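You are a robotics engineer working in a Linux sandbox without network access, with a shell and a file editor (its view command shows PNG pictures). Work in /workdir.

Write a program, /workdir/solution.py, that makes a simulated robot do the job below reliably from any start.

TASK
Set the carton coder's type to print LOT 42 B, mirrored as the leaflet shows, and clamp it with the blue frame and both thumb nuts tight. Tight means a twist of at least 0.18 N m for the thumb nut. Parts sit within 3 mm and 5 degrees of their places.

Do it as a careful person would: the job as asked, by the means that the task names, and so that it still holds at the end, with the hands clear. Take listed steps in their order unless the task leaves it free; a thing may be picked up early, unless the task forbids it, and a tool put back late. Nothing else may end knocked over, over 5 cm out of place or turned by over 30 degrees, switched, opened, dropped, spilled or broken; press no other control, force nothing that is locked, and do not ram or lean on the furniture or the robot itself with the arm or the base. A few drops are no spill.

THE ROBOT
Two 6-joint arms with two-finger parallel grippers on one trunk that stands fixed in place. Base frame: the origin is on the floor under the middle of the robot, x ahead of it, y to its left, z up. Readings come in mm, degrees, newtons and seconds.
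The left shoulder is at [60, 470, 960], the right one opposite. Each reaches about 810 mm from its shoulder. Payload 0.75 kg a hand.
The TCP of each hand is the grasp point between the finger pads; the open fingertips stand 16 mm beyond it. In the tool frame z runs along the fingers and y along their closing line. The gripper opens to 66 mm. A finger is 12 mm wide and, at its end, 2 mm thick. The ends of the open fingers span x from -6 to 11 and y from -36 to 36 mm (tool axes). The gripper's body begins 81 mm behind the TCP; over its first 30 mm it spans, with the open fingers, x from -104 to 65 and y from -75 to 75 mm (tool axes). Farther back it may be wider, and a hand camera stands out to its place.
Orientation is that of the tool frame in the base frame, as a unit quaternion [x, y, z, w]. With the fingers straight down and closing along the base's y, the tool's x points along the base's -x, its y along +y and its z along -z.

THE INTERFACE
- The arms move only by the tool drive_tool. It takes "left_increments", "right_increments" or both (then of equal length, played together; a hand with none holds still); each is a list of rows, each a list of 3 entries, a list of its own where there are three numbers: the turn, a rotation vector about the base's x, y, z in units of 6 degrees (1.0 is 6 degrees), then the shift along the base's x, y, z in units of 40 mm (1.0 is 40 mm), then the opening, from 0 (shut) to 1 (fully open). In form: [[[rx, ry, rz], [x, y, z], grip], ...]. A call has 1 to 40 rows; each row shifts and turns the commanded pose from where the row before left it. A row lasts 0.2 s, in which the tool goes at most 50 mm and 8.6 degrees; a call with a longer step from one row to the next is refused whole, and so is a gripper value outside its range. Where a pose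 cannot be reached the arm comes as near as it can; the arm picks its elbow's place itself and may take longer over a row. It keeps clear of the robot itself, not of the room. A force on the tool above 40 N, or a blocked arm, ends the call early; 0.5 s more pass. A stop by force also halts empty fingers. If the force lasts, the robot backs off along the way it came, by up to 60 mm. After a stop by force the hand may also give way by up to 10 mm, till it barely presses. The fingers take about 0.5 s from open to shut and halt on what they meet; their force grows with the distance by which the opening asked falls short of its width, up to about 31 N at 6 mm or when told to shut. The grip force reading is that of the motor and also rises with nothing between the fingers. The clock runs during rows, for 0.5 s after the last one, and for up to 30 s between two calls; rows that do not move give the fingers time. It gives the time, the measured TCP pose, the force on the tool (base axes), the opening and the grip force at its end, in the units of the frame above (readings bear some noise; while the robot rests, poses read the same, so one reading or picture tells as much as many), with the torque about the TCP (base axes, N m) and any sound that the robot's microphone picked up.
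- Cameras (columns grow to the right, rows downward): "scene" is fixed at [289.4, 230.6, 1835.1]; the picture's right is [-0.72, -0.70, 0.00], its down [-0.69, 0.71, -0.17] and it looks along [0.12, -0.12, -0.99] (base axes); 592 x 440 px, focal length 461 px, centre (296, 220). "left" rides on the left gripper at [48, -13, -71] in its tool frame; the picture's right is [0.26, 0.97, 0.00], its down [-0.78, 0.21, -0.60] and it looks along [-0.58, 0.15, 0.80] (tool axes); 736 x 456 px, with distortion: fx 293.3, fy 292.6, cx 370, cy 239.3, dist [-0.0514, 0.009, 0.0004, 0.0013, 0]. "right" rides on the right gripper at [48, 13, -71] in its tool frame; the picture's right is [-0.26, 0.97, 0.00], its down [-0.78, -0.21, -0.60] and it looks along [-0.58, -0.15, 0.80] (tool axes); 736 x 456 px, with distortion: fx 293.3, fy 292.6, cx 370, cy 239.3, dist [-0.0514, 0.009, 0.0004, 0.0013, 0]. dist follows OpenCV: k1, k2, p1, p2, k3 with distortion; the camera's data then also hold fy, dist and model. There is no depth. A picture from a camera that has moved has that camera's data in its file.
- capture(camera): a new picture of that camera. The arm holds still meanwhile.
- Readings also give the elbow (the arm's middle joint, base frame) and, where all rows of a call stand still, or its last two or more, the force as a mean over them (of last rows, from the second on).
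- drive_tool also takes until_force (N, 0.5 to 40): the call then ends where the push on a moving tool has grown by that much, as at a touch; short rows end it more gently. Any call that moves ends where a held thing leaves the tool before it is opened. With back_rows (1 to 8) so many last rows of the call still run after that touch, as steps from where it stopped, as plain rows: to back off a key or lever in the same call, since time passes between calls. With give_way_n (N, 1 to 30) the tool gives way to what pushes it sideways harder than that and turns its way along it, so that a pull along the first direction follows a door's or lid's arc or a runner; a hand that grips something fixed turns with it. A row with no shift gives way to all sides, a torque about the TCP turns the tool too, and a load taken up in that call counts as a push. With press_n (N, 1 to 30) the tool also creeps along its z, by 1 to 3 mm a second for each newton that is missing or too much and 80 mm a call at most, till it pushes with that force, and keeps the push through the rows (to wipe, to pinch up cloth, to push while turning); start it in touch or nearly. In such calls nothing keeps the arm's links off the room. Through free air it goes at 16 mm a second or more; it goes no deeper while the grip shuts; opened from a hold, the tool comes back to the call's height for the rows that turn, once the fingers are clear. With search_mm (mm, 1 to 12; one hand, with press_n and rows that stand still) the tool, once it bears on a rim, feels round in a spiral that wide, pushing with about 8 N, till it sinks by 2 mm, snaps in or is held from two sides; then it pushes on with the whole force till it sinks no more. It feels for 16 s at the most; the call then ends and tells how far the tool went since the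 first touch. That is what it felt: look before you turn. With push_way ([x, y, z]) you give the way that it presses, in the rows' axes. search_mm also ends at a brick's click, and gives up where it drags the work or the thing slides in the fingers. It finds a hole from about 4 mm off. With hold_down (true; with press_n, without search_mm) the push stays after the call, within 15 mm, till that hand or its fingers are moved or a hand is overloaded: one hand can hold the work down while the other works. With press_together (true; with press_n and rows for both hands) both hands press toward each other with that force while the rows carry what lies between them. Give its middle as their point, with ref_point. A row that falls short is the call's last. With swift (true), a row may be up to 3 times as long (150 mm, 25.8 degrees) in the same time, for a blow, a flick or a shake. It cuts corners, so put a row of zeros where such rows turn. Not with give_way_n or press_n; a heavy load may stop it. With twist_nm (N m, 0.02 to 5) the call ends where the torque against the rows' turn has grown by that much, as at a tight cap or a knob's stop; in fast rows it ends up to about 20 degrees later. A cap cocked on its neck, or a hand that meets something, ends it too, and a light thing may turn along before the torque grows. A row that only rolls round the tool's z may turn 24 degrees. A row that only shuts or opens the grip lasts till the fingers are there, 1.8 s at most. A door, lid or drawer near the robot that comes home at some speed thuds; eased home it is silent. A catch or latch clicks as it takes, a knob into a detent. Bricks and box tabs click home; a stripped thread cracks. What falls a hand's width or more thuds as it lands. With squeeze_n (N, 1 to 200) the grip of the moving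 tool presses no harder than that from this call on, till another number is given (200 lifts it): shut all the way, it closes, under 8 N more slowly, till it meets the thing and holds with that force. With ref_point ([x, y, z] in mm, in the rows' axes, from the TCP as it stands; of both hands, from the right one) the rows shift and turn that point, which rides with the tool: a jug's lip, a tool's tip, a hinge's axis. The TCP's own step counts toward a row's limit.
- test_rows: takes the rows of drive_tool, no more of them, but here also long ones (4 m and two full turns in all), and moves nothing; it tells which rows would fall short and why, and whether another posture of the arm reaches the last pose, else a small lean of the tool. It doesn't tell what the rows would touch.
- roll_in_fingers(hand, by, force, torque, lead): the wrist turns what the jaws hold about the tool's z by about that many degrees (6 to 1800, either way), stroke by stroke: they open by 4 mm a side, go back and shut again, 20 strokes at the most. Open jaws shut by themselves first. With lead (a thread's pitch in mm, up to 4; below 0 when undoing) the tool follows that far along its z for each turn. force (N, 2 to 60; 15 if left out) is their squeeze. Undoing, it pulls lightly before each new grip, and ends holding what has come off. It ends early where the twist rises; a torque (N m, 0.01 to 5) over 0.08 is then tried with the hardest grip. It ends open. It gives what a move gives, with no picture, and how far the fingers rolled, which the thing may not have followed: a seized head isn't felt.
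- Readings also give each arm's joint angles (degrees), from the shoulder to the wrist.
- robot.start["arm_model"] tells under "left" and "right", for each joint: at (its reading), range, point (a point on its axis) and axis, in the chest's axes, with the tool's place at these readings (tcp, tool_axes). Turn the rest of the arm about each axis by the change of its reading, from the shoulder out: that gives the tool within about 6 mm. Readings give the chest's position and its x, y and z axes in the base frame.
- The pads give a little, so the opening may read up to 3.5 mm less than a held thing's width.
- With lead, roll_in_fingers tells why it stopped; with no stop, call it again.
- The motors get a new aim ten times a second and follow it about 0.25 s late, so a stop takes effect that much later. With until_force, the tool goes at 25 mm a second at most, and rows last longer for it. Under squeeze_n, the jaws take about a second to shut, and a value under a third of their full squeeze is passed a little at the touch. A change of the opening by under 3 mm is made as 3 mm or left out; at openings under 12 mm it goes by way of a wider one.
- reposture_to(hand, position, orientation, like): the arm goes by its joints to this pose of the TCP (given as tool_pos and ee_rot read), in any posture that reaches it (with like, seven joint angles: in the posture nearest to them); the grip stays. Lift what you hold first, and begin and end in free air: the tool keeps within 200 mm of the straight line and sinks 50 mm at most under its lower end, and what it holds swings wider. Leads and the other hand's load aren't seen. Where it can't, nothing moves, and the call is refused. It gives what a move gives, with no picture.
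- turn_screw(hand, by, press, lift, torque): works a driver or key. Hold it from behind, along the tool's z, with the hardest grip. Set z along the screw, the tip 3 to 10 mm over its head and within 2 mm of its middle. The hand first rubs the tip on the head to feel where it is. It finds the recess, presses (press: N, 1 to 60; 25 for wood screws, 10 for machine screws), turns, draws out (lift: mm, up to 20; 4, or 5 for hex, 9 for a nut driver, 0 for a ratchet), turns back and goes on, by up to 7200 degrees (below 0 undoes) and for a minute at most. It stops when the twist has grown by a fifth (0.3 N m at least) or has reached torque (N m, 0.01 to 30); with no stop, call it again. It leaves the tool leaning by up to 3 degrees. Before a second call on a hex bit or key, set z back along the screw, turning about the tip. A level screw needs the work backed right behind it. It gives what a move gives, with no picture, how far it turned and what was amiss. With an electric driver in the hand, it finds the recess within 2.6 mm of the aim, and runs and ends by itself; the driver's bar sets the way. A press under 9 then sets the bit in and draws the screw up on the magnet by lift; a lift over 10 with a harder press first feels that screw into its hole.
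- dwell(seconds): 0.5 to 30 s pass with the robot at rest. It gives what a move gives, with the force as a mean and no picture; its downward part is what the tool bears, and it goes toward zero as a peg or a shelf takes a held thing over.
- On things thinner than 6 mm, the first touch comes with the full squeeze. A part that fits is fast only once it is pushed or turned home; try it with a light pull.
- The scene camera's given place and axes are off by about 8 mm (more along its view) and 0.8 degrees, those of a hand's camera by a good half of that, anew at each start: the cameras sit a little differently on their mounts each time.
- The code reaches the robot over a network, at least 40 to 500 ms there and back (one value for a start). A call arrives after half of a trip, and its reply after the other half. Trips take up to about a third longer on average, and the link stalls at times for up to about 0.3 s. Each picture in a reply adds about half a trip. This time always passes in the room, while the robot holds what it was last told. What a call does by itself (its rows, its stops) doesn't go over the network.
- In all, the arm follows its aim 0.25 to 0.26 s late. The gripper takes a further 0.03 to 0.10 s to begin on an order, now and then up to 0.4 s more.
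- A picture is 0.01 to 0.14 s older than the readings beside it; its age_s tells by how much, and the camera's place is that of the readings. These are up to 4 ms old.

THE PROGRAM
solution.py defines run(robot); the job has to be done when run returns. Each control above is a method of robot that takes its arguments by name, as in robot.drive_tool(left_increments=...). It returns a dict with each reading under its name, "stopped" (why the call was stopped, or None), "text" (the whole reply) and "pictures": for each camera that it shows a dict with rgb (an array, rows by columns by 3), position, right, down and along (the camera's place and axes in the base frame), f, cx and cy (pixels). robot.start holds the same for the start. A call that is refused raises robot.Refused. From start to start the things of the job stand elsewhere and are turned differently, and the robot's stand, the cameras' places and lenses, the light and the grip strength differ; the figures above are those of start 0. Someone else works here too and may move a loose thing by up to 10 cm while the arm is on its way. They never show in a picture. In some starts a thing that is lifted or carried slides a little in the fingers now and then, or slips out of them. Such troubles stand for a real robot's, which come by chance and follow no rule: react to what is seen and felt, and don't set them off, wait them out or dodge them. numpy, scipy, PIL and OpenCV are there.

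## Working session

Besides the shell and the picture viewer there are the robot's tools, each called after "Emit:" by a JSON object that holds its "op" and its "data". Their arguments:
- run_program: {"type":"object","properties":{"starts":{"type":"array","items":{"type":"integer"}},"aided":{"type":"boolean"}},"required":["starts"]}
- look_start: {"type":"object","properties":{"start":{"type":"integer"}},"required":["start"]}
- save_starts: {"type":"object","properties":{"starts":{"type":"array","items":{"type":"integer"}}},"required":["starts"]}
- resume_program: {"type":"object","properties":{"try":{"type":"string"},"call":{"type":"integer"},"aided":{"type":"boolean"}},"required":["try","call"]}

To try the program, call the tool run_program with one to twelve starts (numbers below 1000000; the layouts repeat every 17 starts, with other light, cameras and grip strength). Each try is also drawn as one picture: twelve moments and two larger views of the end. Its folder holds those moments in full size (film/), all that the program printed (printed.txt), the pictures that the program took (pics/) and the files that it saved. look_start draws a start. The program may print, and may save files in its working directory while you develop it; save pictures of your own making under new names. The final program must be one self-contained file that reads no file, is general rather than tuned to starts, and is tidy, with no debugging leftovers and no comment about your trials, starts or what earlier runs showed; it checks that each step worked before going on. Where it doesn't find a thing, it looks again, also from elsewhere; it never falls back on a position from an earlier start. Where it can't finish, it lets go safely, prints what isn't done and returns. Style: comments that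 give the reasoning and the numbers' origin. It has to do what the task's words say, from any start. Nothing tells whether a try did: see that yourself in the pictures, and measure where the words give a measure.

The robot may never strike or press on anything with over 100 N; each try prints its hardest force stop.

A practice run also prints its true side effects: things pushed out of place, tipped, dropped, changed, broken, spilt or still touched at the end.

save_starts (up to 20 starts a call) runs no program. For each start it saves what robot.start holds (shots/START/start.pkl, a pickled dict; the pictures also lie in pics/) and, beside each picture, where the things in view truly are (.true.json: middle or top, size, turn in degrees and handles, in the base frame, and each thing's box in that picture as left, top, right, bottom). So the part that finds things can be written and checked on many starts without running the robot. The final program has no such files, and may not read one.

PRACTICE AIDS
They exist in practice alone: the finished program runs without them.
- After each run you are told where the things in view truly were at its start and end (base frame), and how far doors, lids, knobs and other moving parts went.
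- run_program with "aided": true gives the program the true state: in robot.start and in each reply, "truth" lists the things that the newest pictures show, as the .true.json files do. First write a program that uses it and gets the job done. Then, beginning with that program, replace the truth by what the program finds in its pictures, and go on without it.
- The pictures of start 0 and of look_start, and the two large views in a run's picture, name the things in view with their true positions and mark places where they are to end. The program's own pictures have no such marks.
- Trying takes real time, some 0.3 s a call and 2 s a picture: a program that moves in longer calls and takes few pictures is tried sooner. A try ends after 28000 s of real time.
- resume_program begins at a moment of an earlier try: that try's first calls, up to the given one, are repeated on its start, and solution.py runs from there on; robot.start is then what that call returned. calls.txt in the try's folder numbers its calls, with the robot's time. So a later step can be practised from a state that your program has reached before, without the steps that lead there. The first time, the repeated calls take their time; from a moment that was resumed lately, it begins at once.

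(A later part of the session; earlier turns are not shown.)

```bash
cd /workdir && cat src/c_parts.py
```

```text
# ---------------------------------------------------------------- the holder and the parts
# Holder frame: origin on the table under the pocket's middle, x toward the handle, z up.

RIM, FLOOR, POCKET_END = 22.2, 14.4, 43.1        # top of the holder; its pocket
STUD_X, STUD_TOP = 70.3, 40.0
FRAME_THICKNESS = 6.0
THREAD_START, THREAD_END = 34.4, 28.4            # a nut's foot before and after its six turns
FOOT, SHOULDER_Z, FACE_Z = 8.0, 25.0, 26.7       # a block's flange, body and raised type
BEVEL = 0.8                                      # round the top of its body


def holder_edges(eye):
    """In red light the blue nest is dark, and the table and the aluminium on it are bright."""
    return [reverse(with_walls(loop(rectangle(101.85, 39.95, 4), "red", 5), eye, 4)),
            loop(rectangle(83, 21.07, RIM), "red", 4)]


def pocket_edges(eye):
    """The holder's edges and, for close views that miss its ends, the pocket's dark bevel."""
    return holder_edges(eye) + [reverse(loop(rectangle(44.1, 13.4, RIM), "red", 3))]


def ring(x, half_x, half_y):
    return circle(1, 0, count=14)[:, :2] * (half_x, half_y) + (x, 0)


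# Each block's length and the outline of its type, mirrored as it is seen from above:
# anticlockwise, holes clockwise.  In these axes a block stands as the leaflet shows it.
TYPE = {
    "LOT": (36.4, [[(-16.5, 7), (-16.5, 4.7), (-12.8, 4.7), (-12.8, -7), (-10.4, -7),
                    (-10.4, 4.7), (-6.7, 4.7), (-6.7, 7)],
                   ring(0.35, 6.1, 7.4), ring(0.35, 3.55, 5.2)[::-1],
                   [(7.6, -7), (16.5, -7), (16.5, 7), (13.9, 7), (13.9, -4.8), (7.6, -4.8)]]),
    "4": (16.0, [[(-3.9, 7.1), (-3.9, -2.1), (-6.2, -2.1), (-6.2, -4.2), (-3.9, -4.2),
                  (-3.9, -7.1), (-1.1, -7.1), (-1.1, -4.2), (6.2, -4.2), (6.2, -2), (-0.4, 7.1)],
                 [(-1.1, 4.2), (3.4, -2.1), (-1.1, -2.1)]]),
    "2": (14.6, [[(-5.8, -7.1), (5.8, -7.1), (5.8, -5.2), (3.5, -2.4), (-1.8, 1.5), (-2.5, 3.5),
                  (-1.2, 4.9), (1, 4.9), (2.3, 3.1), (5.5, 3.4), (4.3, 5.9), (1.5, 7.1), (-2, 7.1),
                  (-4.8, 5.8), (-5.7, 3.2), (-4.5, 0.4), (1.8, -4.9), (-5.8, -4.9)]]),
    "B": (17.6, [[(6.2, 7.1), (-1.5, 7.1), (-4, 6.3), (-5.3, 4.6), (-5.3, 2.4), (-3.5, 0.5),
                  (-5.5, -1), (-6.2, -3.2), (-5.3, -5.6), (-2.5, -7.1), (6.2, -7.1)],
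                 [(3.4, 1.4), (-1, 1.4), (-2.3, 2.3), (-2.3, 3.9), (-1, 4.9), (3.4, 4.9)],
                 [(3.4, -4.9), (-1.5, -4.9), (-3.2, -3.7), (-3.2, -2.1), (-1.5, -0.9), (3.4, -0.9)]]),
    "7": (13.0, [[(5, 7), (-5, 7), (-5, 4.8), (-1.2, -1.5), (-0.2, -7), (2.6, -7), (1.5, -1.5),
                  (-2.3, 4.7), (5, 4.7)]]),
    "1": (12.0, [[(-4.5, -7), (4.5, -7), (4.5, -4.9), (1, -4.9), (1, 4.6), (4.3, 2.5), (4.3, 4.7),
                  (1, 7), (-1.4, 7), (-1.4, -4.9), (-4.5, -4.9)]]),
    "A": (19.0, [[(-7, -7), (-4.2, -7), (-2.9, -3.4), (2.9, -3.4), (4.2, -7), (7, -7), (1.7, 7),
                  (-1.7, 7)], [(-2.1, -1.2), (0, 4.8), (2.1, -1.2)]]),
}
ROW = ("LOT", "4", "2", "B")         # the leaflet's order, from the handle end on

DOWN = pose(ry=180)
PAD = np.array([3.0, 0.0, 13.0])     # tool point midway across the pads, 3 mm from their tips


TILTS = np.arange(-150, 151, 7.5)


def grip_at(point, azimuth, tilt):
    """Tool pose that pinches at a point.  The jaws close level, across the azimuth.

    At a positive tilt the fingers point along the azimuth and the camera is on top.
    """
    return pose(*point, rz=azimuth + 180) @ DOWN @ pose(ry=tilt) @ pose(*-PAD)


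class Kind:
    """What one sort of part looks like, how it can rest and where it can be gripped."""

    def __init__(self, name, solids, rests, azimuths, retreats=(0, 5)):
        self.name, self.solids = name, solids
        self.corners = np.vstack(solids)
        self.middle = (self.corners.min(0) + self.corners.max(0)) / 2
        self.rests = [self.set_down(rest) for rest in rests]
        # Each grip also comes in a shallow form, for a part that lies in a narrow place.
        self.grips, self.widths, self.shallow = map(np.array, zip(*(
            (grip @ pose(z=-retreat), width, retreat > 0) for retreat in retreats
            for azimuth in azimuths for grip, width in (self.grip(azimuth, tilt) for tilt in TILTS))))

    def set_down(self, m):
        """The pose moved so that the part rests on z = 0 with its middle over the origin."""
        return shifted(m, -np.r_[apply(m, self.middle)[:2], apply(m, self.corners)[:, 2].min()])

    def gaps(self, eye):
        """Sets of outlines within which the part does not show its own colour."""
        return []


class Block(Kind):
    stuff = "brass"

    def __init__(self, name):
        self.length, strokes = TYPE[name]
        half = self.length / 2
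        self.strokes = [np.c_[np.array(s, float), np.full(len(s), FACE_Z)] for s in strokes]
        self.face = edges_between(np.vstack(self.strokes),
                                  np.vstack([np.roll(s, -1, 0) for s in self.strokes]), "yellow", 1.3)
        # On a flank, the 3 mm of flange prop the foot up by 10 degrees.
        rests = [pose(), pose(ry=90), pose(ry=-90), pose(rx=100), pose(rx=-100), pose(rx=180)]
        body = np.r_[box(-half, half, -9, 9, FOOT, SHOULDER_Z - BEVEL),
                     rectangle(half - BEVEL, 9 - BEVEL, SHOULDER_Z)]
        super().__init__(name, [box(-half, half, -12, 12, 0, FOOT), body], rests, (0, 90, 180, 270))

    def grip(self, azimuth, tilt):
        """Leaning fingers reach past the middle, so that they overhang the next block less."""
        ahead = 3.5 * np.sin(np.radians(2 * np.clip(tilt, -90, 90)))
        point = apply(pose(rz=azimuth), (ahead, 0, 17.5 if abs(tilt) < 60 else 16))
        return grip_at(point, azimuth, tilt), self.length if azimuth % 180 else 18

    def gaps(self, eye):
        return [self.strokes] if eye[2] > FACE_Z else []

    def edges(self, eye):
        found = outline(self.solids, eye, "yellow", 1.5)
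        if unit(eye - (0, 0, FACE_Z))[2] > 0.3:
            found.append(reverse(self.face))
        return found


class Nut(Kind):
    stuff = "dark"

    def __init__(self):
        head = np.r_[circle(12.55, 14), circle(12.55, 24)]      # midway up the knurls
        stem = np.r_[circle(7, 0), circle(7, 14)]
        # On its side it rests on the rims of head and stem, which slope by 22.5 degrees.
        super().__init__("nut", [head, stem], [pose(), pose(ry=67.5), pose(ry=180)], range(0, 360, 15))

    def grip(self, azimuth, tilt):
        return grip_at((0, 0, 18), azimuth, tilt), 25.6

    def edges(self, eye):
        bore = [loop(circle(3.1, 24, count=12), "black", 1.5)] if unit(eye - (0, 0, 24))[2] > 0.4 else []
        return outline(self.solids, eye, "black", 1.5) + bore


class Frame(Kind):
    stuff = "paint"

    def __init__(self):
        self.openings = [rectangle(44.5, 10, FRAME_THICKNESS)] + [
            circle(3.85, FRAME_THICKNESS, x) for x in (-STUD_X, STUD_X)]
        super().__init__("frame", [box(-80.3, 80.3, -18, 18, 0, FRAME_THICKNESS)], [pose()], (0, 180))

    def grip(self, azimuth, tilt):
        """The fingertips' lower corner is level with the frame's underside."""
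        t = np.radians(tilt)
        return grip_at((0, 0, 3 * np.cos(t) + 5 * abs(np.sin(t))), azimuth, tilt), 36

    def gaps(self, eye):
        return [self.openings]

    def edges(self, eye):
        """The walls are in shade, so where one shows only its foot gives a sure edge."""
        outer = loop(rectangle(80.3, 17.95, FRAME_THICKNESS), "blue", 3)
        rims = [outer] + [reverse(loop(opening, "blue", 3)) for opening in self.openings]
        foot = with_walls(only(outer, faces_eye(outer, eye)), eye, FRAME_THICKNESS)
        return ([only(rim, ~faces_eye(rim, eye)) for rim in rims]
                + [reverse(foot)._replace(channel="red")])


BLOCKS = {name: Block(name) for name in TYPE}
NUT, FRAME = Nut(), Frame()


def likeness(kind, m, picture, slack):
    """How well the part's colour covers its shape (-1 to 1), and the pixel where it does best.

    The shape is drawn at pose m and slid over the picture by up to `slack` mm.
    """
    middle = apply(m, kind.middle)
    scale = picture.focal[0] / norm(middle - picture.camera[:3, 3])
    border, play = int(2 * scale) + 1, int(slack * scale)
    pixels = [picture.project(apply(m, solid)) for solid in kind.solids]
    origin = np.floor(np.vstack(pixels).min(0)) - border
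    size = np.ceil(np.vstack(pixels).max(0) + border - origin).astype(int) + 1
    shape = np.zeros(size[::-1], np.uint8)
    for corners in pixels:
        cv2.fillConvexPoly(shape, cv2.convexHull(np.int32((corners - origin) * 16)), 1, shift=4)
    around = cv2.dilate(shape, np.ones((2 * border + 1,) * 2, np.uint8))
    for loops in kind.gaps(apply(inv(m), picture.camera[:3, 3])):
        cv2.fillPoly(shape, [np.int32((picture.project(apply(m, c)) - origin) * 16) for c in loops],
                     0, shift=4)
    window = np.c_[np.eye(2), play - origin], tuple(map(int, size + 2 * play))
    seen = ((2 * cv2.warpAffine(picture.channel(kind.stuff), *window) - 1)
            * cv2.warpAffine(picture.clear, *window))
    scores = cv2.matchTemplate(seen, (2 * np.float32(shape) - 1) * around, cv2.TM_CCORR)
    _, best, _, where = cv2.minMaxLoc(scores)
    return best / around.sum(), picture.project(middle) + where - play


def meeting_point(pictures, pixels, near):
    """The point closest to the pixels' rays; `near` settles what they leave open."""
    a, b = 0.01 * np.eye(3), 0.01 * near
    for picture, pixel in zip(pictures, pixels):
        d = picture.rays(pixel)
        across = np.eye(3) - d.T @ d
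        a, b = a + across, b + across @ picture.camera[:3, 3]
    return np.linalg.solve(a, b)


class Part:
    """A part as last seen; the score (up to 1) tells how well it matched the pictures."""

    def __init__(self, kind, m, score):
        self.kind, self.pose, self.score = kind, m, score

    @property
    def middle(self):
        return apply(self.pose, self.kind.middle)


def recognise(kinds, spot, pictures, slack=12):
    """Which part lies at a spot on the table, and how: try each way of resting at each heading."""
    guesses = []
    for kind in kinds:
        for rest in kind.rests:
            tries = []
            round_ = kind is NUT and abs(rest[2, 2]) > 0.9
            for yaw in [0] if round_ else range(0, 360, 4 if kind is FRAME else 12):
                m = pose(*spot, rz=yaw) @ rest
                scores, pixels = zip(*(likeness(kind, m, picture, slack) for picture in pictures))
                middle = apply(m, kind.middle)
                tries.append(Part(kind, shifted(m, meeting_point(pictures, pixels, middle) - middle),
                                  np.mean(scores)))
            guesses += sorted(tries, key=lambda part: -part.score)[:3]
    guesses = sorted(guesses, key=lambda part: -part.score)[:10]
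    for part in guesses:
        for _ in range(2):      # twice, as a part that leans on something is 15 degrees off a rest
            found = fit(part.kind.edges, part.pose, pictures, (3, 3, 3, 4, 4, 6), (4, 2))
            part.pose = found.pose
        cover = np.mean([likeness(part.kind, part.pose, picture, 1)[0] for picture in pictures])
        part.score = (found.share + cover) / 2
    return max(guesses, key=lambda part: part.score)
```

```bash
cd /workdir && cat src/d_arm.py
```

```text
# ---------------------------------------------------------------- one arm and its camera

FULL_OPENING = 66.0
# Corners of the finger on the tool's +y side, with its pad at y = 0.
FINGER = np.array([(8, 0, 15), (-2, 0, 15), (8.5, 1.9, 15), (20, 27.6, -43), (-30, 8, -64),
                   (22, 8, -64), (29, 60, -46), (-30, 60, -70)], float)
FINGER_EDGES = edges_between([(14.21, 14.74, -14), (7, -0.1, 14.9), (-1.3, -0.2, 14)],
                             [(8.48, 1.89, 15), (-1, -0.21, 14.54), (-15.74, 3.89, -25)], "black", 1.5)


def on_finger(points, opening, sign):
    return (points + (0, opening / 2, 0)) * (1, sign, 1)


def step_sizes(tools):
    """Shifts and turns from each pose of a sequence to the next."""
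    turns = Rotation.from_matrix(tools[1:, :3, :3] @ np.swapaxes(tools[:-1, :3, :3], 1, 2))
    return np.diff(tools[:, :3, 3], axis=0), np.degrees(turns.as_rotvec())


def between(a, b, count=12):
    """Poses on the straight way from a to b."""
    step = six(inv(a) @ b)
    return np.array([a @ pose(*step * t) for t in np.linspace(0, 1, count)])


def lag_terms(q, ways):
    """The factors of each joint's sag and friction: 1, load, way of turning, way times load.

    The load is the torque of the arm's weight, about 1 with the links held out level.
    """
    forearm = about(1, q[1] + q[2])
    hand = forearm @ about(2, q[3]) @ about(1, q[4])
    moment = np.cross(hand[:, 2], (0, 0, -1))
    elbow = forearm[0, 2] + 0.25 * hand[0, 2]
    shoulder = 0.6 * np.sin(np.radians(q[1] + CRANK)) + 0.5 * elbow
    load = np.array([0, shoulder, elbow, moment @ forearm[:, 2], moment @ hand[:, 1], 0])
    return np.array([np.ones(6), load, ways, ways * abs(load)])


# Degrees of lag for each of these factors and each joint, as measured on this type of arm.
TYPICAL_LAG = np.array([(0, 0.05, 0, 0, 0, 0), (0, -1.42, -0.5, -0.5, -0.48, 0),
                        (0.34, 0.1, 0.35, 0.1, 0.08, 0.28), (0, 0.68, 0.07, 0, 0, 0)])


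class Arm:
    """Moves one arm in true poses: its readings corrected by the calibrated joint offsets.

    Each joint comes to rest behind its command by a sag plus or minus its friction,
    according to the way it last turned.  Both are learnt from every free move (with a
    Kalman filter) and added to the commands.
    """

    def __init__(self, robot, side):
        self.robot, self.side = robot, side
        self.offsets = np.zeros(6)
        self.read(robot.start)
        self.mount = inv(self.tool) @ Picture(robot.start["pictures"][side]).camera
        self.lag = TYPICAL_LAG.copy()
        self.lag_doubt = np.diag(np.repeat([0.1, 0.15, 0.06, 0.07], 6) ** 2)
        self.aim = None              # the command, as joint angles; None while it isn't known
        self.grip = 1.0
        self.held = self.hold = None     # the part in the fingers and its pose in the tool frame
        self.grip_index = None           # which of its kind's grips that is
        self.parked = False
        self.finger_mount = self.window = None      # set by measure_mount

    def read(self, reply):
        signs = (-1, 1, 1, -1, 1, -1) if self.side == "left" else 1
        angles = np.delete(reply[self.side + "_joint angles"], 2) * signs
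        m = forward(self.side, angles)
        m[:3, 3] = reply[self.side + "_tool_pos"]       # ten times finer than the angles
        self.reading = inverse(self.side, m)
        self.opening = reply[self.side + "_grip_width"]
        # About the tool's own axis, only the last joint's friction is in the torque.
        self.twist = -np.dot(reply[self.side + "_wrist_torque"], m[:3, 2])

    @property
    def joints(self):
        return self.reading + self.offsets

    @property
    def tool(self):
        return forward(self.side, self.joints)

    # ---- moving

    def command(self, m):
        """Set the command outright (drive_tool only adds to it), so that it is known."""
        self.read(self.robot.reposture_to(hand=self.side, position=m[:3, 3].tolist(),
                                          orientation=Rotation.from_matrix(m[:3, :3]).as_quat().tolist()))
        self.aim = inverse(self.side, m)

    def drive(self, rows, **options):
        reply = self.robot.drive_tool(**{self.side + "_increments": rows}, **options)
        self.read(reply)
        if reply["stopped"] or "out of reach" in reply["text"]:
            self.aim = None
            raise Halted(f"the {self.side} arm halted: {reply['stopped'] or 'out of reach'}")

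    def send(self, aims, **options):
        """Play joint commands as rows."""
        chain = [self.aim]
        for aim in aims:
            shift, turn = step_sizes(forward(self.side, [chain[-1], aim]))
            pieces = 1 + int(max(norm(shift) / 47, norm(turn) / 8.1))    # a row: 50 mm, 8.6 degrees
            chain += list(np.linspace(chain[-1], aim, pieces + 1)[1:])
        rows = [[(turn / 6).tolist(), (shift / 40).tolist(), self.grip]
                for shift, turn in zip(*step_sizes(forward(self.side, chain)))]
        for first in range(0, len(rows), 40):
            self.drive(rows[first:first + 40], **options)
        self.aim = chain[-1]

    def lag_at(self, q, ways):
        return (self.lag * lag_terms(q, ways + np.zeros(6))).sum(0)

    def hold_here(self):
        """After the robot has changed the command by itself, make it the present pose."""
        self.command(forward(self.side, self.reading + self.lag_at(self.joints, 0)))

    def aims_along(self, path, pace, ways):
        """Joint commands for a dense path of true joint angles, and the ways the joints end on."""
        shifts, turns = step_sizes(forward(self.side, path))
        rows = np.r_[0, np.cumsum(np.maximum(norm(shifts, axis=1) / 42, norm(turns, axis=1) / 7.6))] / pace
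        # Easing out makes the joints stop alike each time, which the learnt lag relies on.
        steps = [0.4] + [1] * int(np.ceil(rows[-1] - 1.3)) + [0.6, 0.24, 0.06, 0]
        aims, before = [], path[0]
        for mark in np.cumsum(steps) / sum(steps) * rows[-1]:
            q = np.array([np.interp(mark, rows, column) for column in path.T])
            ways = np.clip(ways + (q - before) / 0.1, -1, 1)
            aims.append(q - self.offsets + self.lag_at(q, ways))
            before = q
        return aims, ways

    @property
    def ways(self):
        """Where each joint stands within its friction, from -1 to 1."""
        sag, full = self.lag_at(self.joints, 0), self.lag_at(self.joints, 1)
        return np.clip((self.aim - self.reading - sag) / np.maximum(full - sag, 0.05), -1, 1)

    def follow(self, path, pace=1.0, free=True, **options):
        """Go along a path of true joint angles; `free` if it ends touching nothing."""
        self.parked = False
        if self.aim is None:
            self.hold_here()
        aims, ways = self.aims_along(path, pace, self.ways)
        self.send(aims, **options)
        if free and norm(self.miss(forward(self.side, path[-1]))) < 7:
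            self.learn_lag(path[-1], ways)
        elif free:
            note("far off", self.miss(forward(self.side, path[-1])))
            self.aim = None

    def learn_lag(self, q, ways):
        jacobian = np.hstack(step_sizes(forward(self.side, q + 0.01 * np.tri(7, 6, -1)))).T / 0.01
        h = jacobian @ np.hstack([np.diag(term) for term in lag_terms(q, ways)])
        noise = np.diag([0.6] * 3 + [0.2] * 3) ** 2        # the robot's rounding of its command
        self.lag_doubt[:6, :6] += 0.03 ** 2 * np.eye(6)
        gain = self.lag_doubt @ h.T @ inv(h @ self.lag_doubt @ h.T + noise)
        self.lag += (gain @ jacobian @ (q - self.joints)).reshape(4, 6)
        self.lag_doubt -= gain @ h @ self.lag_doubt

    def line(self, target, pace=0.4, free=True):
        self.follow(inverse(self.side, between(self.tool, target)), pace, free)

    def relax(self):
        """Stop pushing, so that the hand does not spring aside when the jaws open."""
        if self.aim is not None:
            self.send([self.reading + self.lag_at(self.joints, 0)])

    def miss(self, target):
        """How far the pads are from where the target pose has them."""
        return apply(self.tool, PAD) - apply(target, PAD)

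    def settle(self, target, within=1.2):
        """Close in on a pose.  The robot rounds its command to about 1 mm, so that is the limit."""
        for _ in range(4):
            if norm(self.miss(target) * (1, 1, 0.7)) < within:
                break
            self.line(target)
        if norm(self.miss(target)) > within + 3:
            raise Trouble(f"the {self.side} hand is held up {norm(self.miss(target)):.0f} mm from its aim")

    def set_opening(self, opening):
        self.grip = min(opening / FULL_OPENING, 1.0)
        self.drive([[[0, 0, 0], [0, 0, 0], self.grip]] * 2)

    # ---- seeing

    def look(self):
        """A new picture, with the fingers masked and the camera at its calibrated place."""
        picture = Picture(self.robot.capture(camera=self.side)["pictures"][self.side])
        picture.camera = self.mount
        for sign in (-1, 1):
            picture.hide(on_finger(FINGER, self.opening, sign))
        picture.arm, picture.reading = self, self.reading
        picture.camera = self.tool @ self.mount
        return picture

    def measure_mount(self):
        """Find where the camera sits on the hand from the outline of the open fingers."""
        def fingers(_):
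            return [Edges(on_finger(FINGER_EDGES.points, self.opening, sign),
                          FINGER_EDGES.ways * (sign, 1, sign), "black") for sign in (-1, 1)]

        picture = Picture(self.robot.capture(camera=self.side)["pictures"][self.side])
        picture.camera = self.mount
        found = max((fit(fingers, pose(*start), [picture], (6, 6, 6, 0.3, 0.3, 0.3), (16, 8, 4, 2))
                     for start in box(-3, 3, -3, 3, -3, 3)), key=lambda f: f.count)
        if found.share < 0.6:
            return False
        self.mount = self.finger_mount = inv(found.pose) @ self.mount
        self.window = picture            # what the camera can see, in the tool frame
        picture.camera = self.mount
        for sign in (-1, 1):
            picture.hide(on_finger(FINGER, FULL_OPENING, sign))
        return True

    def would_see(self, tools, points):
        """For each tool pose, which of the points the camera would have in view."""
        return self.window.sees((points - tools[:, None, :3, 3]) @ tools[:, :3, :3])


# ---------------------------------------------------------------- reach and room

def lattice(xs, ys, zs, radius):
    return [(x, y, z, radius) for x in xs for y in ys for z in zs]


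# The hand as balls (x, y, z, radius) in the tool frame.  One finger, as FINGER:
FINGER_BALLS = np.array(
    lattice((-2, 3, 8), [1], [15], 1) + lattice((-3, 3, 8), [2.7], [8], 2.4)
    + lattice((-5, 1, 7), [5], [-1], 4) + lattice((-6, 7), [8.5], [-13], 6.5)
    + lattice((-9, 8), [13], [-28], 9) + lattice((-12, 10), [19], [-46], 13)
    + lattice((-14, 12), [25], [-68], 18))
# The slide rail, the camera, the box on the other side of the hand, the motor and the wrist:
HAND_BALLS = np.array(
    lattice((-25, 25), (-57, -19, 19, 57), [-98], 24) + lattice([50], (-14, 14), [-84], 24)
    + lattice((-72, -98), (-17, 17), [-126], 25) + lattice([0], [0], (-150, -200), 50))

BERTH = 8.0          # the body keeps this much farther off than the fingers: the type board's height

Obstacle = namedtuple("Obstacle", "into half")      # a box: base-to-box transform, half sizes


def obstacle(m, corners):
    low, high = corners.min(0), corners.max(0)
    return Obstacle(inv(m @ pose(*(low + high) / 2)), (high - low) / 2)


def distance(points, obstacles):
    """From each point to the nearest obstacle; below zero inside one."""
    flat = np.reshape(points, (-1, 3))
    nearest = np.full(len(flat), np.inf)
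    for into, half in obstacles:
        x, y, z = (abs(apply(into, flat)) - half).T
        outside = np.sqrt(x.clip(0) ** 2 + y.clip(0) ** 2 + z.clip(0) ** 2)
        nearest = np.minimum(nearest, outside + np.maximum(np.maximum(x, y), z).clip(None, 0))
    return nearest.reshape(np.shape(points)[:-1])


def clearance(tools, opening, obstacles, load=()):
    """For each tool pose, the least gap between the obstacles and the hand with its load."""
    balls = np.vstack([(FINGER_BALLS + (0, opening / 2, 0, 0)) * (1, sign, 1, 1) for sign in (-1, 1)]
                      + [HAND_BALLS + (0, 0, 0, BERTH)] + [(*corner, 0) for corner in load])
    centres = balls[:, :3] @ np.swapaxes(tools[:, :3, :3], 1, 2) + tools[:, None, :3, 3]
    return (distance(centres, obstacles) - balls[:, 3]).min(1, initial=np.inf)


# The joints' ranges less 3 to 5 degrees for their lag.  The elbow (straight at 11 degrees)
# and the wrist (straight at 0) are kept bent, as the arm loses a direction there.
JOINT_LOW = np.array([-170, -100, 27, -170, 10, -171])
JOINT_HIGH = np.array([170, 67, 170, 170, 122, 171])
JOINT_EASE = np.array([10, 5, 18, 10, 12, 10])


def strain(arm, tools):
    """0 for poses that the arm takes with ease, 1 a joint at its limit, infinite beyond."""
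    q = inverse(arm.side, tools) - arm.offsets
    room = np.minimum(q - JOINT_LOW, JOINT_HIGH - q) / JOINT_EASE
    return np.where((room > 0).all(-1), ((1 - room).clip(0) ** 2).sum(-1), np.inf)
```

```bash
cd /workdir && cat src/e_bench.py
```

```text
# ---------------------------------------------------------------- the bench

# The nest is screwed to the bench, so these hold in the holder's frame.
WORK_AREA = np.array([(-405, -216), (330, 170)])     # from the bench's left and front edges on
FIXTURES = [
    (pose(), box(-2000, 2000, -2000, 2000, -500, 0)),         # the table
    (pose(), box(-102, 102, -40, 40, 0, 4)),                  # the nest's plate
    (pose(), box(-90, -58, -28, 28, 0, 15)),                  # its corner stops
    (pose(), box(58, 90, -28, 28, 0, 15)),
    (pose(), box(-83, 83, -21, 21, 0, RIM)),                  # the holder
    (pose(), box(83, 175, -11, 11, 0, 24)),                   # its handle
    (pose(STUD_X), box(-3, 3, -3, 3, 0, STUD_TOP)),
    (pose(-STUD_X), box(-3, 3, -3, 3, 0, STUD_TOP)),
    (pose(363, 50, rz=-45), box(-215, 215, -100, 100, 0, 110)),    # the leaflet, leaning back
    (pose(363, 50, rz=-45), box(-215, 215, -60, 100, 0, 270)),
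    (pose(), box(-150, 260, 200, 600, 0, 190)),               # the cartons at the back
]
TRUNK = obstacle(pose(), box(-300, 185, -700, 700, 0, 825))     # in the base frame
NOMINAL_TABLE = 750.0        # only for the first look; the true height comes from the calibration


def spot_holder(picture):
    """The best match for the holder (score, pose) in a picture laid flat on the table.

    It is a bright bar on a dark blue plate, with a black handle at one end.
    """
    cell = 3.0
    x, y = np.meshgrid(np.arange(60, 900, cell), np.arange(-950, 950, cell))
    floor = np.dstack([x, y, np.full(x.shape, NOMINAL_TABLE + 10)])
    rgb = sample(picture.rgb, picture.project(floor)).astype(np.float32) + 10
    flat = np.dstack([np.log(rgb[..., 0]), np.log(rgb[..., 2] / rgb[..., 0]).clip(-0.2, 0.7)])
    seen = picture.sees(floor)
    flat[~seen] = np.median(flat[seen], axis=0) if seen.any() else 0
    found = []
    for yaw in range(0, 360, 6):
        model = np.zeros((127, 127, 2), np.float32)
        for at, half_x, half_y, shade in [(0, 102, 40, (-1, 0.5)), (0, 83, 21, (0.1, 0)),
                                          (138, 35, 10, (-1.3, 0))]:
            corners = apply(pose(rz=yaw) @ pose(at), rectangle(half_x, half_y, 0))[:, :2]
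            cv2.fillConvexPoly(model, np.int32(corners / cell + 63.5), shade)
        near = cv2.dilate(np.float32(model[..., 0] != 0), np.ones((9, 9)))
        model = (model - model[near > 0].mean(0)) * near[..., None]
        total = sum(cv2.filter2D(flat[..., k], -1, model[..., k]) for k in range(2))
        variance = (cv2.filter2D((flat ** 2).sum(2), -1, near)
                    - (cv2.filter2D(flat, -1, near) ** 2).sum(2) / near.sum())
        score = total / norm(model) / np.sqrt(variance.clip(0) + 0.02 * near.sum())
        _, best, _, (column, row) = cv2.minMaxLoc(score)
        found.append((best, pose(x[row, column], y[row, column], NOMINAL_TABLE, rz=yaw)))
    return max(found, key=lambda candidate: candidate[0])


def fit_holder(picture, guess, slack):
    """The holder's pose in one picture, from a guess that may be `slack` pixels off."""
    red = cv2.GaussianBlur(picture.channel("red"), (0, 0), 1.8)
    slope = np.dstack([cv2.Sobel(red, -1, 1, 0), cv2.Sobel(red, -1, 0, 1)]) / 8
    slope *= (picture.clear / (norm(slope, axis=2) + 5))[..., None]
    shifts = np.mgrid[-slack:slack + 1:2, -slack:slack + 1:2].reshape(2, -1).T
    eye, middle = picture.camera[:3, 3], picture.project(guess[:3, 3])
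    starts = []
    for yaw in (-6, -4, -2, 0, 2, 4, 6):
        m, scores = guess @ pose(rz=yaw), 0
        for edges in holder_edges(apply(inv(m), eye)):
            pixels, normals = in_picture(picture, m, edges)
            scores = scores + (sample(slope, pixels + shifts[:, None]) * normals).sum((1, 2))
        swing = turn_onto(*picture.rays([middle, middle + shifts[scores.argmax()]]))
        starts.append((scores.max(), pose(*eye) @ swing @ pose(*-eye) @ m))
    start = max(starts, key=lambda s: s[0])[1]
    # The long sides say nothing about the place along them, so try some.
    return max((fit(holder_edges, start @ pose(along), [picture], (10, 10, 15, 3, 3, 3), (8, 5, 3, 2))
                for along in (-8, 0, 8)), key=lambda f: f.share)


class Bench:
    """Both arms, what they know of the bench, and how they move and look about over it."""

    def __init__(self, robot):
        self.robot = robot
        self.arms = [Arm(robot, "left"), Arm(robot, "right")]
        self.workers = []            # the arms that reach the holder and are calibrated
        self.holder = None
        self.room = None             # over the work area: the distance to anything but bare table
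        self.parts = []              # loose parts, the spare type too
        self.fitted = []             # parts that are in their places
        self.sightings = []          # (picture, holder pose in the camera frame, weights)

    @property
    def table(self):
        return self.holder[2, 3]

    def obstacles(self, without=()):
        parts = [part for part in self.parts + self.fitted if part not in without]
        return ([obstacle(self.holder @ m, corners) for m, corners in FIXTURES] + [TRUNK]
                + [obstacle(part.pose, solid) for part in parts for solid in part.kind.solids])

    # ---- moving about

    @staticmethod
    def parking_pose(arm):
        """High in front of the arm's own shoulder, out of the other arm's way."""
        return shifted(DOWN, SHOULDER[arm.side] + (190, 0, 90))

    def park(self, arm):
        if not arm.parked:
            self.swing(arm, self.parking_pose(arm))
            arm.parked = True

    def swing(self, arm, target):
        """Go by the joints to a pose in free air, on the lowest arch that clears everything.

        Low, because a part that slips out of the fingers should not fall far.
        """
        strays = obstacle(raised(self.holder, 18), FIXTURES[0][1])     # a part may have been moved
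        obstacles = self.obstacles(without=[arm.held]) + [strays]
        load = apply(arm.hold, arm.held.kind.corners) if arm.held else ()
        opening = max(arm.opening, arm.grip * FULL_OPENING)
        ends = np.array([arm.tool, target])
        for level in ends[:, 2, 3].min() + np.arange(0, 330, 10):
            first, last = (raised(end, max(level - end[2, 3], 0)) for end in ends)
            across = np.linspace(inverse(arm.side, first), inverse(arm.side, last), 60)
            if clearance(forward(arm.side, across), opening, obstacles, load).min() > 20:
                break
        arm.follow(np.vstack([inverse(arm.side, between(arm.tool, first)), across,
                              inverse(arm.side, between(last, target))]))

    def travel(self, arm, target):
        for other in self.arms:
            if other is not arm:
                self.park(other)
        self.swing(arm, target)

    def viewpoints(self, arm, point, ranges):
        """Tool poses within reach, in free air, whose camera looks down on a point."""
        turns = np.array([pose(rz=azimuth) @ DOWN @ pose(ry=tilt) @ pose(rx=roll)
                          for azimuth in range(0, 360, 20) for tilt in (-20, 0, 20, 40)
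                          for roll in (-22, 0, 22)])
        tools = []
        for length in ranges:
            for rise in (0.1, 0.4):          # between the fingertips, or in the free half above them
                ahead = apply(arm.mount, unit(np.array([0, -rise, 1])) * length)
                tools.append(shifted(turns, point - turns[:, :3, :3] @ ahead))
        tools = np.vstack(tools)
        steep = unit((tools @ arm.mount)[:, :3, 3] - point)[:, 2] > 0.7
        tools = tools[steep & (strain(arm, tools) < 0.5)]
        return tools[clearance(tools, FULL_OPENING, self.obstacles()) > 28]

    def best_view(self, point, ranges, merit, arms=None):
        """Take the picture of a point with the highest `merit(arm, tools)`, less a toll on travel."""
        choices = []
        for arm in arms or self.workers:
            tools = self.viewpoints(arm, point, ranges)
            if len(tools):
                way = abs(inverse(arm.side, tools) - arm.joints).max(1)
                worth = merit(arm, tools) - way / 900 - 0.1 * arm.parked
                choices.append((worth.max(), arm, tools[worth.argmax()]))
        if not choices:
            return None
        _, arm, tool = max(choices, key=lambda choice: choice[0])
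        arm.grip = 1.0
        try:
            self.travel(arm, tool)
        except Trouble as trouble:       # a picture from wherever the hand got to is still of use
            print(trouble)
        return arm.look()

    # ---- finding the holder and calibrating on it

    def wide_pictures(self):
        """The scene camera's picture; then, should that not do, a sweep with each hand."""
        yield Picture(self.robot.capture(camera="scene")["pictures"]["scene"])
        for swing in (55, 25, -5, -35):
            for arm in self.arms:
                q = inverse(arm.side, shifted(self.parking_pose(arm), (120, 0, 20)))
                q[0] = swing if arm.side == "right" else -swing
                arm.command(forward(arm.side, q))
                picture = arm.look()
                self.start_parked(arm)
                yield picture

    def start_parked(self, arm):
        arm.command(self.parking_pose(arm))
        arm.parked = True

    def find_holder(self):
        for arm in self.arms:
            self.start_parked(arm)
        for picture in self.wide_pictures():
            score, guess = spot_holder(picture)
            arms = sorted(self.arms, key=lambda arm: norm(SHOULDER[arm.side] - guess[:3, 3]))
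            if score > 0.35 and self.confirm_holder(arms[0], guess):
                self.workers = [arm for arm in arms if self.calibrate(arm)]
                if self.workers:
                    return
            self.start_parked(arms[0])
        raise Trouble("the type holder is not to be seen")

    def confirm_holder(self, arm, guess):
        """Check a guess by hand camera, from above the tallest thing on the bench (265 mm)."""
        way = guess[:3, 3] - SHOULDER[arm.side]
        out = np.clip(norm(way[:2]) - 110, 200, 490)
        arm.command(pose(*SHOULDER[arm.side], rz=heading(way)) @ pose(out, 0, 100) @ DOWN)
        arm.parked = False
        score, self.holder = spot_holder(arm.look())
        return score > 0.45

    def calibrate(self, arm):
        """Look at the holder from very different postures and work out the arm's errors."""
        def merit(_, tools):
            if arm.window is None:           # the fingers need bright table behind them
                return -tools[:, 2, 2] - (tools @ arm.mount)[:, 2, 2]
            border = apply(self.holder, loop(rectangle(110, 45, 5), "", 30).points)
            q = inverse(arm.side, tools)[:, None]
            novelty = norm((q - np.array(postures or [arm.joints])) / (40, 30, 50, 50, 50, 170), axis=2).min(1)
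            return novelty + 6 * arm.would_see(tools, border).mean(1).clip(0, 0.85)

        postures, good = [], 0
        while good < 7 and len(postures) < 5 + good:
            # Until the arm's errors are roughly known, it keeps its distance.
            picture = self.best_view(self.holder[:3, 3], [180, 250] if good else [280], merit, [arm])
            if picture is None:
                break
            postures.append(arm.joints)
            if arm.window is None:
                if not arm.measure_mount():
                    continue
                picture = arm.look()
            found = fit_holder(picture, self.holder, 44 if good < 2 else 20)
            note("holder", arm.side, found.share, found.count, six(inv(self.holder) @ found.pose), arm.joints.round())
            if found.share > 0.7 and found.count > 70:
                self.add_sighting(picture, found)
                good += 1
        return good >= 4

    def add_sighting(self, picture, found):
        """Refit the joint offsets, camera mounts and holder pose to all views of the holder."""
        # Edges are good to 0.3 pixel; the arm repeats to about 0.25 mm and 0.1 degree.
        doubt = (inv(found.information / 0.3 ** 2 + 1e-4 * np.eye(6))
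                 + np.diag([0.25] * 3 + [0.1] * 3) ** 2)
        self.sightings.append((picture, inv(picture.camera) @ found.pose, np.linalg.cholesky(inv(doubt)).T))
        arms = [arm for arm in self.arms if any(p.arm is arm for p, _, _ in self.sightings)]
        start = self.holder
        # The heavy joints read within a degree and the wrist within three; the fingers have
        # already given the mount to about half a millimetre.
        likely = np.array([0.7, 0.7, 0.7, 2.5, 2.5, 2.5, 0.4, 0.4, 0.4, 0.25, 0.25, 0.25])

        def misfit(x):
            self.holder = start @ pose(*x[:3], rz=x[3])
            errors = []
            for arm, own in zip(arms, x[4:].reshape(-1, 12)):
                arm.offsets, arm.mount = own[:6], pose(*own[6:]) @ arm.finger_mount
                readings, seen, weights = map(np.array, zip(*(
                    (p.reading, m, w) for p, m, w in self.sightings if p.arm is arm)))
                off = inv(self.holder) @ forward(arm.side, readings + arm.offsets) @ arm.mount @ seen
                off = np.c_[off[:, :3, 3], np.degrees(Rotation.from_matrix(off[:, :3, :3]).as_rotvec())]
                errors += [np.einsum("nij,nj->ni", weights, off).ravel(), own / likely]
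            return np.concatenate(errors)

        first = np.concatenate([np.zeros(4)] + [np.r_[arm.offsets, np.zeros(6)] for arm in arms])
        misfit(least_squares(misfit, first, loss="soft_l1", f_scale=2, max_nfev=30).x)
        for p, _, _ in self.sightings:
            p.camera = forward(p.arm.side, p.reading + p.arm.offsets) @ p.arm.mount

    # ---- finding the loose parts

    def work_area(self, cell, z):
        """A grid of base-frame points over the free part of the bench."""
        x, y = np.meshgrid(*(np.arange(low, high, cell) for low, high in WORK_AREA.T))
        return apply(self.holder, np.dstack([x, y, np.full(x.shape, z)]))

    @staticmethod
    def overlooks(eyes, points, within):
        """Whether points are near enough to a camera, and less than 50 degrees off its plumb line."""
        way = eyes - points
        return (norm(way, axis=-1) < within) & (unit(way)[..., 2] > 0.64)

    def overview(self, points, pictures):
        """Add pictures until each of the points shows in two of them."""
        for _ in range(10):
            need = 2 - sum((p.sees(points) & self.overlooks(p.camera[:3, 3], points, 430)
                            for p in pictures), np.zeros(len(points)))
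            wanted = points[need > 0]
            if len(wanted) <= 0.02 * len(points):
                break

            def coverage(arm, tools):
                eyes = (tools @ arm.mount)[:, None, :3, 3]
                share = (arm.would_see(tools, wanted) & self.overlooks(eyes, wanted, 430)).mean(1)
                for p in pictures:           # a second look is worth most from somewhere else
                    share *= (norm(eyes[:, 0] - p.camera[:3, 3], axis=1) / 90).clip(0, 1)
                return share

            crowd = norm(wanted[:, None] - wanted, axis=2) < 170
            picture = self.best_view(wanted[crowd[crowd.sum(1).argmax()]].mean(0), [270], coverage)
            if picture is None:
                break
            pictures.append(picture)

    def colour_map(self, pictures, stuff, z):
        """How much of a colour the pictures agree on at height z, on a 2 mm grid."""
        grid = self.work_area(2, z)
        total, views = np.zeros((2,) + grid.shape[:2])
        for p in pictures:
            weight = p.sees(grid) & self.overlooks(p.camera[:3, 3], grid, 430)
            total += weight * sample(p.channel(stuff), p.project(grid))
            views += weight
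        return grid, total / np.maximum(views, 1)

    def spots(self, pictures, stuff):
        """Places on the table where a part of this colour seems to be, the clearest first."""
        grid, colour = self.colour_map(pictures, stuff, 17)
        if stuff == "paint":
            count, labels, stats, _ = cv2.connectedComponentsWithStats(np.uint8(colour > 0.5))
            return [grid[labels == k].mean(0) - (0, 0, 5) for k in range(1, count)
                    if stats[k, cv2.CC_STAT_AREA] > 400]
        blob = cv2.GaussianBlur(colour, (0, 0), 2.5)
        if stuff == "dark":          # only round spots, which leaves out the bench's edge and the nest
            wide = cv2.GaussianBlur(colour, (0, 0), 4, borderType=cv2.BORDER_REPLICATE)
            xx, yy, xy = (cv2.Sobel(wide, -1, *order) / 4 for order in ((2, 0), (0, 2), (1, 1)))
            blob = 45 * (-(xx + yy) / 2 - np.hypot((xx - yy) / 2, xy))      # 1 for a nut on its own
            blob *= distance(grid, [obstacle(self.holder @ m, c) for m, c in FIXTURES[2:]]) > 5
        peaks = (blob == cv2.dilate(blob, np.ones((9, 9)))) & (blob > 0.33)
        peaks[[0, -1]] = peaks[:, [0, -1]] = False
        return grid[peaks][np.argsort(-blob[peaks])] - (0, 0, 17)

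    def close_ups(self, spot, size, pictures):
        """Two near pictures of a spot from different sides, taking new ones where needed."""
        around = spot + np.r_[circle(size, 0, count=8), circle(size, FACE_Z, count=8)]
        within = 215 + size
        chosen = []

        def apart(eyes):
            return np.all([unit(eyes - spot) @ unit(p.camera[:3, 3] - spot) < 0.93 for p in chosen], axis=0)

        def merit(arm, tools):
            eyes = (tools @ arm.mount)[:, :3, 3]
            return (2 * arm.would_see(tools, around).mean(1) + apart(eyes)
                    + unit(eyes - spot)[:, 2].clip(0, 0.9) - norm(eyes - spot, axis=1) / 400)

        for p in sorted(pictures, key=lambda p: norm(p.camera[:3, 3] - spot)):
            eye = p.camera[:3, 3]
            if len(chosen) < 2 and self.overlooks(eye, spot, within) and apart(eye) and p.sees(around).mean() > 0.85:
                chosen.append(p)
        while len(chosen) < 2:
            picture = self.best_view(spot, [within - 60, within - 10], merit)
            if picture is None:
                break
            chosen.append(picture)
            pictures.append(picture)
        return chosen

    def survey(self, around=None, pictures=()):
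        """Find the loose parts afresh: on the whole bench, or within 135 mm of a point."""
        def inside(points):
            return np.full(np.shape(points)[:-1], True) if around is None else (
                norm((points - around)[..., :2], axis=-1) < 135)

        def taken(point, parts):
            return distance(point, [obstacle(p.pose, p.kind.corners) for p in parts]) < 4

        pictures = list(pictures)
        points = self.work_area(35, 15).reshape(-1, 3)
        points = points[inside(points) & (distance(points + (0, 0, 40), self.obstacles()) > 0)]
        self.overview(points, pictures)
        found = [part for part in self.parts if not inside(part.middle)]
        for kinds, size, slack in [([FRAME], 60, 25), (list(BLOCKS.values()), 18, 14), ([NUT], 18, 10)]:
            for spot in self.spots(pictures, kinds[0].stuff):
                if not inside(spot) or taken(np.r_[spot[:2], self.table + 17], found + self.fitted):
                    continue
                if kinds == [NUT] and sum(p.kind is NUT for p in found + self.fitted) == 2:
                    break
                views = self.close_ups(spot, size, pictures)
                part = recognise(kinds, spot, views, slack) if views else None
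                note("spot", spot.round(), part and (part.kind.name, round(float(part.score), 2), part.middle, round(lean(part.pose))))
                if part and part.score > (0.58 if part.kind is NUT else 0.35) and not taken(part.middle, found + self.fitted):
                    found.append(part)
        self.parts = found
        if around is None:
            bare = self.colour_map(pictures, "bare", 4)[1] > 0.6
            self.room = 2 * cv2.distanceTransform(np.pad(np.uint8(bare), 1), cv2.DIST_L2, 5)[1:-1, 1:-1]
        return pictures
```

```bash
cd /workdir && cat src/f_hand.py
```

```text
# ---------------------------------------------------------------- picking and carrying

HOVER = 32.0         # height of a last look: the fingertips just clear a standing block
PLAY = 13.0          # the jaws open by this much more than the part is wide
REGRIP = 2.0         # what putting a part down and taking it anew costs, in units of strain


class Handler(Bench):
    """Picks parts up and carries them, putting them down on the way where one grip won't do."""

    def grip_costs(self, part, poses):
        """How awkward each grip is with the part at each pose: an array (poses, arms, grips)."""
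        tools = poses[:, None] @ part.kind.grips
        slant = 180 - lean(tools)
        costs = np.stack([(strain(arm, tools) + strain(arm, raised(tools, HOVER))) / 2 + (slant / 55) ** 2
                          for arm in self.workers], 1)
        possible = np.isfinite(costs).any(1) & (slant < 61) & (abs(tools[..., 2, 1]) < 0.4)
        gaps = np.full(possible.shape, -np.inf)
        for width in set(part.kind.widths):
            these = possible & (part.kind.widths == width)
            gaps[these] = clearance(tools[these], width + PLAY, self.obstacles(without=[part]))
        crowding = np.where(gaps > 0, 2 * (1 - gaps.clip(0, 6) / 6) ** 2, np.inf)
        return costs + (crowding + 1.5 * part.kind.shallow)[:, None]

    def resting_places(self, part):
        """Poses in which the part could be put down on bare table, in front of the pen's row."""
        rests = part.kind.rests[:1] if lean(part.pose) < 30 else part.kind.rests
        local = np.array([pose(x, y, rz=yaw) @ rest for x in range(-360, 181, 45) for y in range(-185, 86, 45)
                          for rest in rests
                          for yaw in ([0] if part.kind is NUT and abs(rest[2, 2]) > 0.9 else range(0, 360, 30))])
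        corners = np.r_[part.kind.corners, [part.kind.middle]] @ np.swapaxes(local[:, :3, :3], 1, 2) + local[:, None, :3, 3]
        others = self.obstacles(without=[part])[1:]          # all but the table
        room = np.minimum(sample(self.room, (corners[..., :2] - WORK_AREA[0]) / 2),
                          distance(apply(self.holder, corners), others))
        return self.holder @ local[room.min(1) > 16]

    def plan(self, part, final):
        """The cheapest way to get the part into one of the final grips (costs by arm and grip).

        Returns the arm, its grip, and the tool pose to put the part down at, or None if
        that grip is a final one.
        """
        taking = self.grip_costs(part, part.pose[None])[0]
        for a, arm in enumerate(self.workers):
            if arm.held:
                taking[:] = np.inf
                taking[a, arm.grip_index] = 0
        onward = final
        if (taking + final).min() > REGRIP:
            places = self.resting_places(part)
            there = self.grip_costs(part, places)
            # A part that is let go leaning by up to 22 degrees falls onto its rest by itself.
            order = np.arange(len(part.kind.grips))
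            nearby = (order + np.arange(-3, 4)[:, None]).clip(0, order[-1])
            leaning = there[..., nearby] + 0.15 * np.arange(-3, 4)[:, None] ** 2
            for _ in range(3):
                rest = (there + onward).min((1, 2), initial=np.inf)
                detours = leaning.min(2) + REGRIP + rest[:, None, None]
                onward = np.minimum(final, detours.min(0, initial=np.inf))
        total = taking + onward
        a, g = np.unravel_index(total.argmin(), total.shape)
        note("plan", part.kind.name, self.workers[a].side, g // len(TILTS), TILTS[g % len(TILTS)], taking[a, g], onward[a, g], final.min())
        if np.isinf(total[a, g]):
            raise Trouble(f"no grip brings the {part.kind.name} to its place")
        if onward[a, g] == final[a, g]:
            return self.workers[a], g, None
        place = detours[:, a, g].argmin()
        return self.workers[a], g, places[place] @ part.kind.grips[nearby[leaning[place, a, :, g].argmin(), g]]

    def fetch(self, part, final):
        """Get the part into one of the final grips.  Returns the arm that holds it."""
        for _ in range(6):
            arm, grip, stopover = self.plan(part, final)
            if not arm.held:
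                self.pick(arm, part, grip)
            if stopover is None:
                return arm
            self.put_down(arm, stopover)
        raise Trouble(f"the {part.kind.name} does not come into a grip that fits it")

    def measure(self, part, picture, slack=8):
        """Update a part's pose from a near picture."""
        _, pixel = likeness(part.kind, part.pose, picture, slack)
        guess = shifted(part.pose, picture.on_level(pixel, part.middle[2])[0] - part.middle)
        found = max((fit(part.kind.edges, m, [picture], (2, 2, 1, 1, 1, 3), (8, 4, 2)) for m in (guess, part.pose)),
                    key=lambda f: f.count)
        cover = likeness(part.kind, found.pose, picture, 1)[0]
        note("PIC", "measure", picture, part.middle, 40 + 50 * (part.kind is FRAME), [(part.kind.edges, found.pose)])
        note("measure", part.kind.name, found.share, found.count, cover, six(inv(part.pose) @ found.pose))
        if found.share < 0.4 or cover < 0.2:
            raise Trouble(f"the {part.kind.name} is not where it was")
        part.pose = found.pose

    def pick(self, arm, part, index):
        grip, width = part.kind.grips[index], part.kind.widths[index]
        arm.grip = 1.0
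        self.travel(arm, raised(part.pose @ grip, HOVER + 10))
        self.measure(part, arm.look())
        target = part.pose @ grip
        arm.grip = (width + PLAY) / FULL_OPENING
        arm.line(raised(target, 18))
        arm.settle(raised(target, 18), 2.5)
        arm.line(target, 0.2, free=part.kind is not FRAME)
        note("at grip", arm.miss(target))
        if part.kind is not FRAME:
            arm.settle(target, 1.6)
        arm.set_opening(0)
        note("shut", arm.miss(target), arm.opening, width)
        if not width - 4.5 < arm.opening < width + 1.5:
            raise Trouble(f"the jaws shut to {arm.opening:.0f} mm on the {part.kind.name}, not to {width:.0f}")
        # The jaws centre and square the part; along the pads it stays where it was.
        x, _, z, _, pitch, _ = six(pose(*-PAD) @ inv(arm.tool) @ target @ pose(*PAD))
        arm.held, arm.hold = part, pose(*PAD) @ pose(x, 0, z, ry=pitch) @ pose(*-PAD) @ inv(grip)
        arm.grip_index = index
        arm.line(raised(arm.tool, HOVER), 0.3)
        self.check_hold(arm, arm.look())

    def check_hold(self, arm, picture):
        """Measure how the part sits in the fingers, as it may have slid."""
        kind, pads = arm.held.kind, arm.tool @ pose(*PAD)
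        local = pose(*-PAD) @ arm.hold
        found = max((fit(moved(kind.edges, local), pads @ pose(*slide), [picture], (1.2, 0.5, 1.2, 0.7, 2, 0.7), (10, 5, 3, 2))
                     for slide in [(0, 0, 0), (0, 0, 4), (4, 0, 0), (-4, 0, 0)]), key=lambda f: f.count)
        note("PIC", "hold", picture, pads[:3, 3], 30, [(kind.edges, found.pose @ local), (kind.edges, pads @ local)])
        note("hold", kind.name, found.share, found.count, six(inv(pads) @ found.pose), arm.opening)
        if arm.opening < 8 or found.share < 0.35:
            raise Trouble(f"the {kind.name} is not in the fingers as it was gripped")
        arm.hold = inv(arm.tool) @ found.pose @ local

    def let_go(self, arm, play=PLAY):
        arm.relax()
        arm.held.pose = arm.tool @ arm.hold
        arm.held = None
        arm.set_opening(arm.opening + play)
        arm.line(raised(arm.tool, HOVER), 0.3)

    def put_down(self, arm, tool):
        part = arm.held
        self.travel(arm, raised(tool, 36))
        self.check_hold(arm, arm.look())
        tool = raised(tool, self.table - apply(tool @ arm.hold, part.kind.corners)[:, 2].min())
        arm.line(raised(tool, -4), 0.2, free=False)
        note("put down", arm.miss(tool))
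        if arm.miss(tool)[2] > 6:        # something is there after all: strike the place off
            cell = (apply(inv(self.holder) @ tool, PAD)[:2] - WORK_AREA[0]) / 2
            cv2.circle(self.room, tuple(map(int, cell)), 25, 0, -1)
            arm.line(raised(arm.tool, HOVER), 0.3)
            return
        self.let_go(arm)
        up = part.pose[2, :3]
        if part.kind is NUT:         # it has no front, so turn its axes to those of its rests
            part.pose = part.pose @ pose(rz=heading(-up))
            up = part.pose[2, :3]
        rest = max(part.kind.rests, key=lambda m: m[2, :3] @ up)
        turn = part.pose @ turn_onto(rest[2, :3], up)
        part.pose = shifted(part.kind.set_down(turn), (*part.middle[:2], self.table))
```

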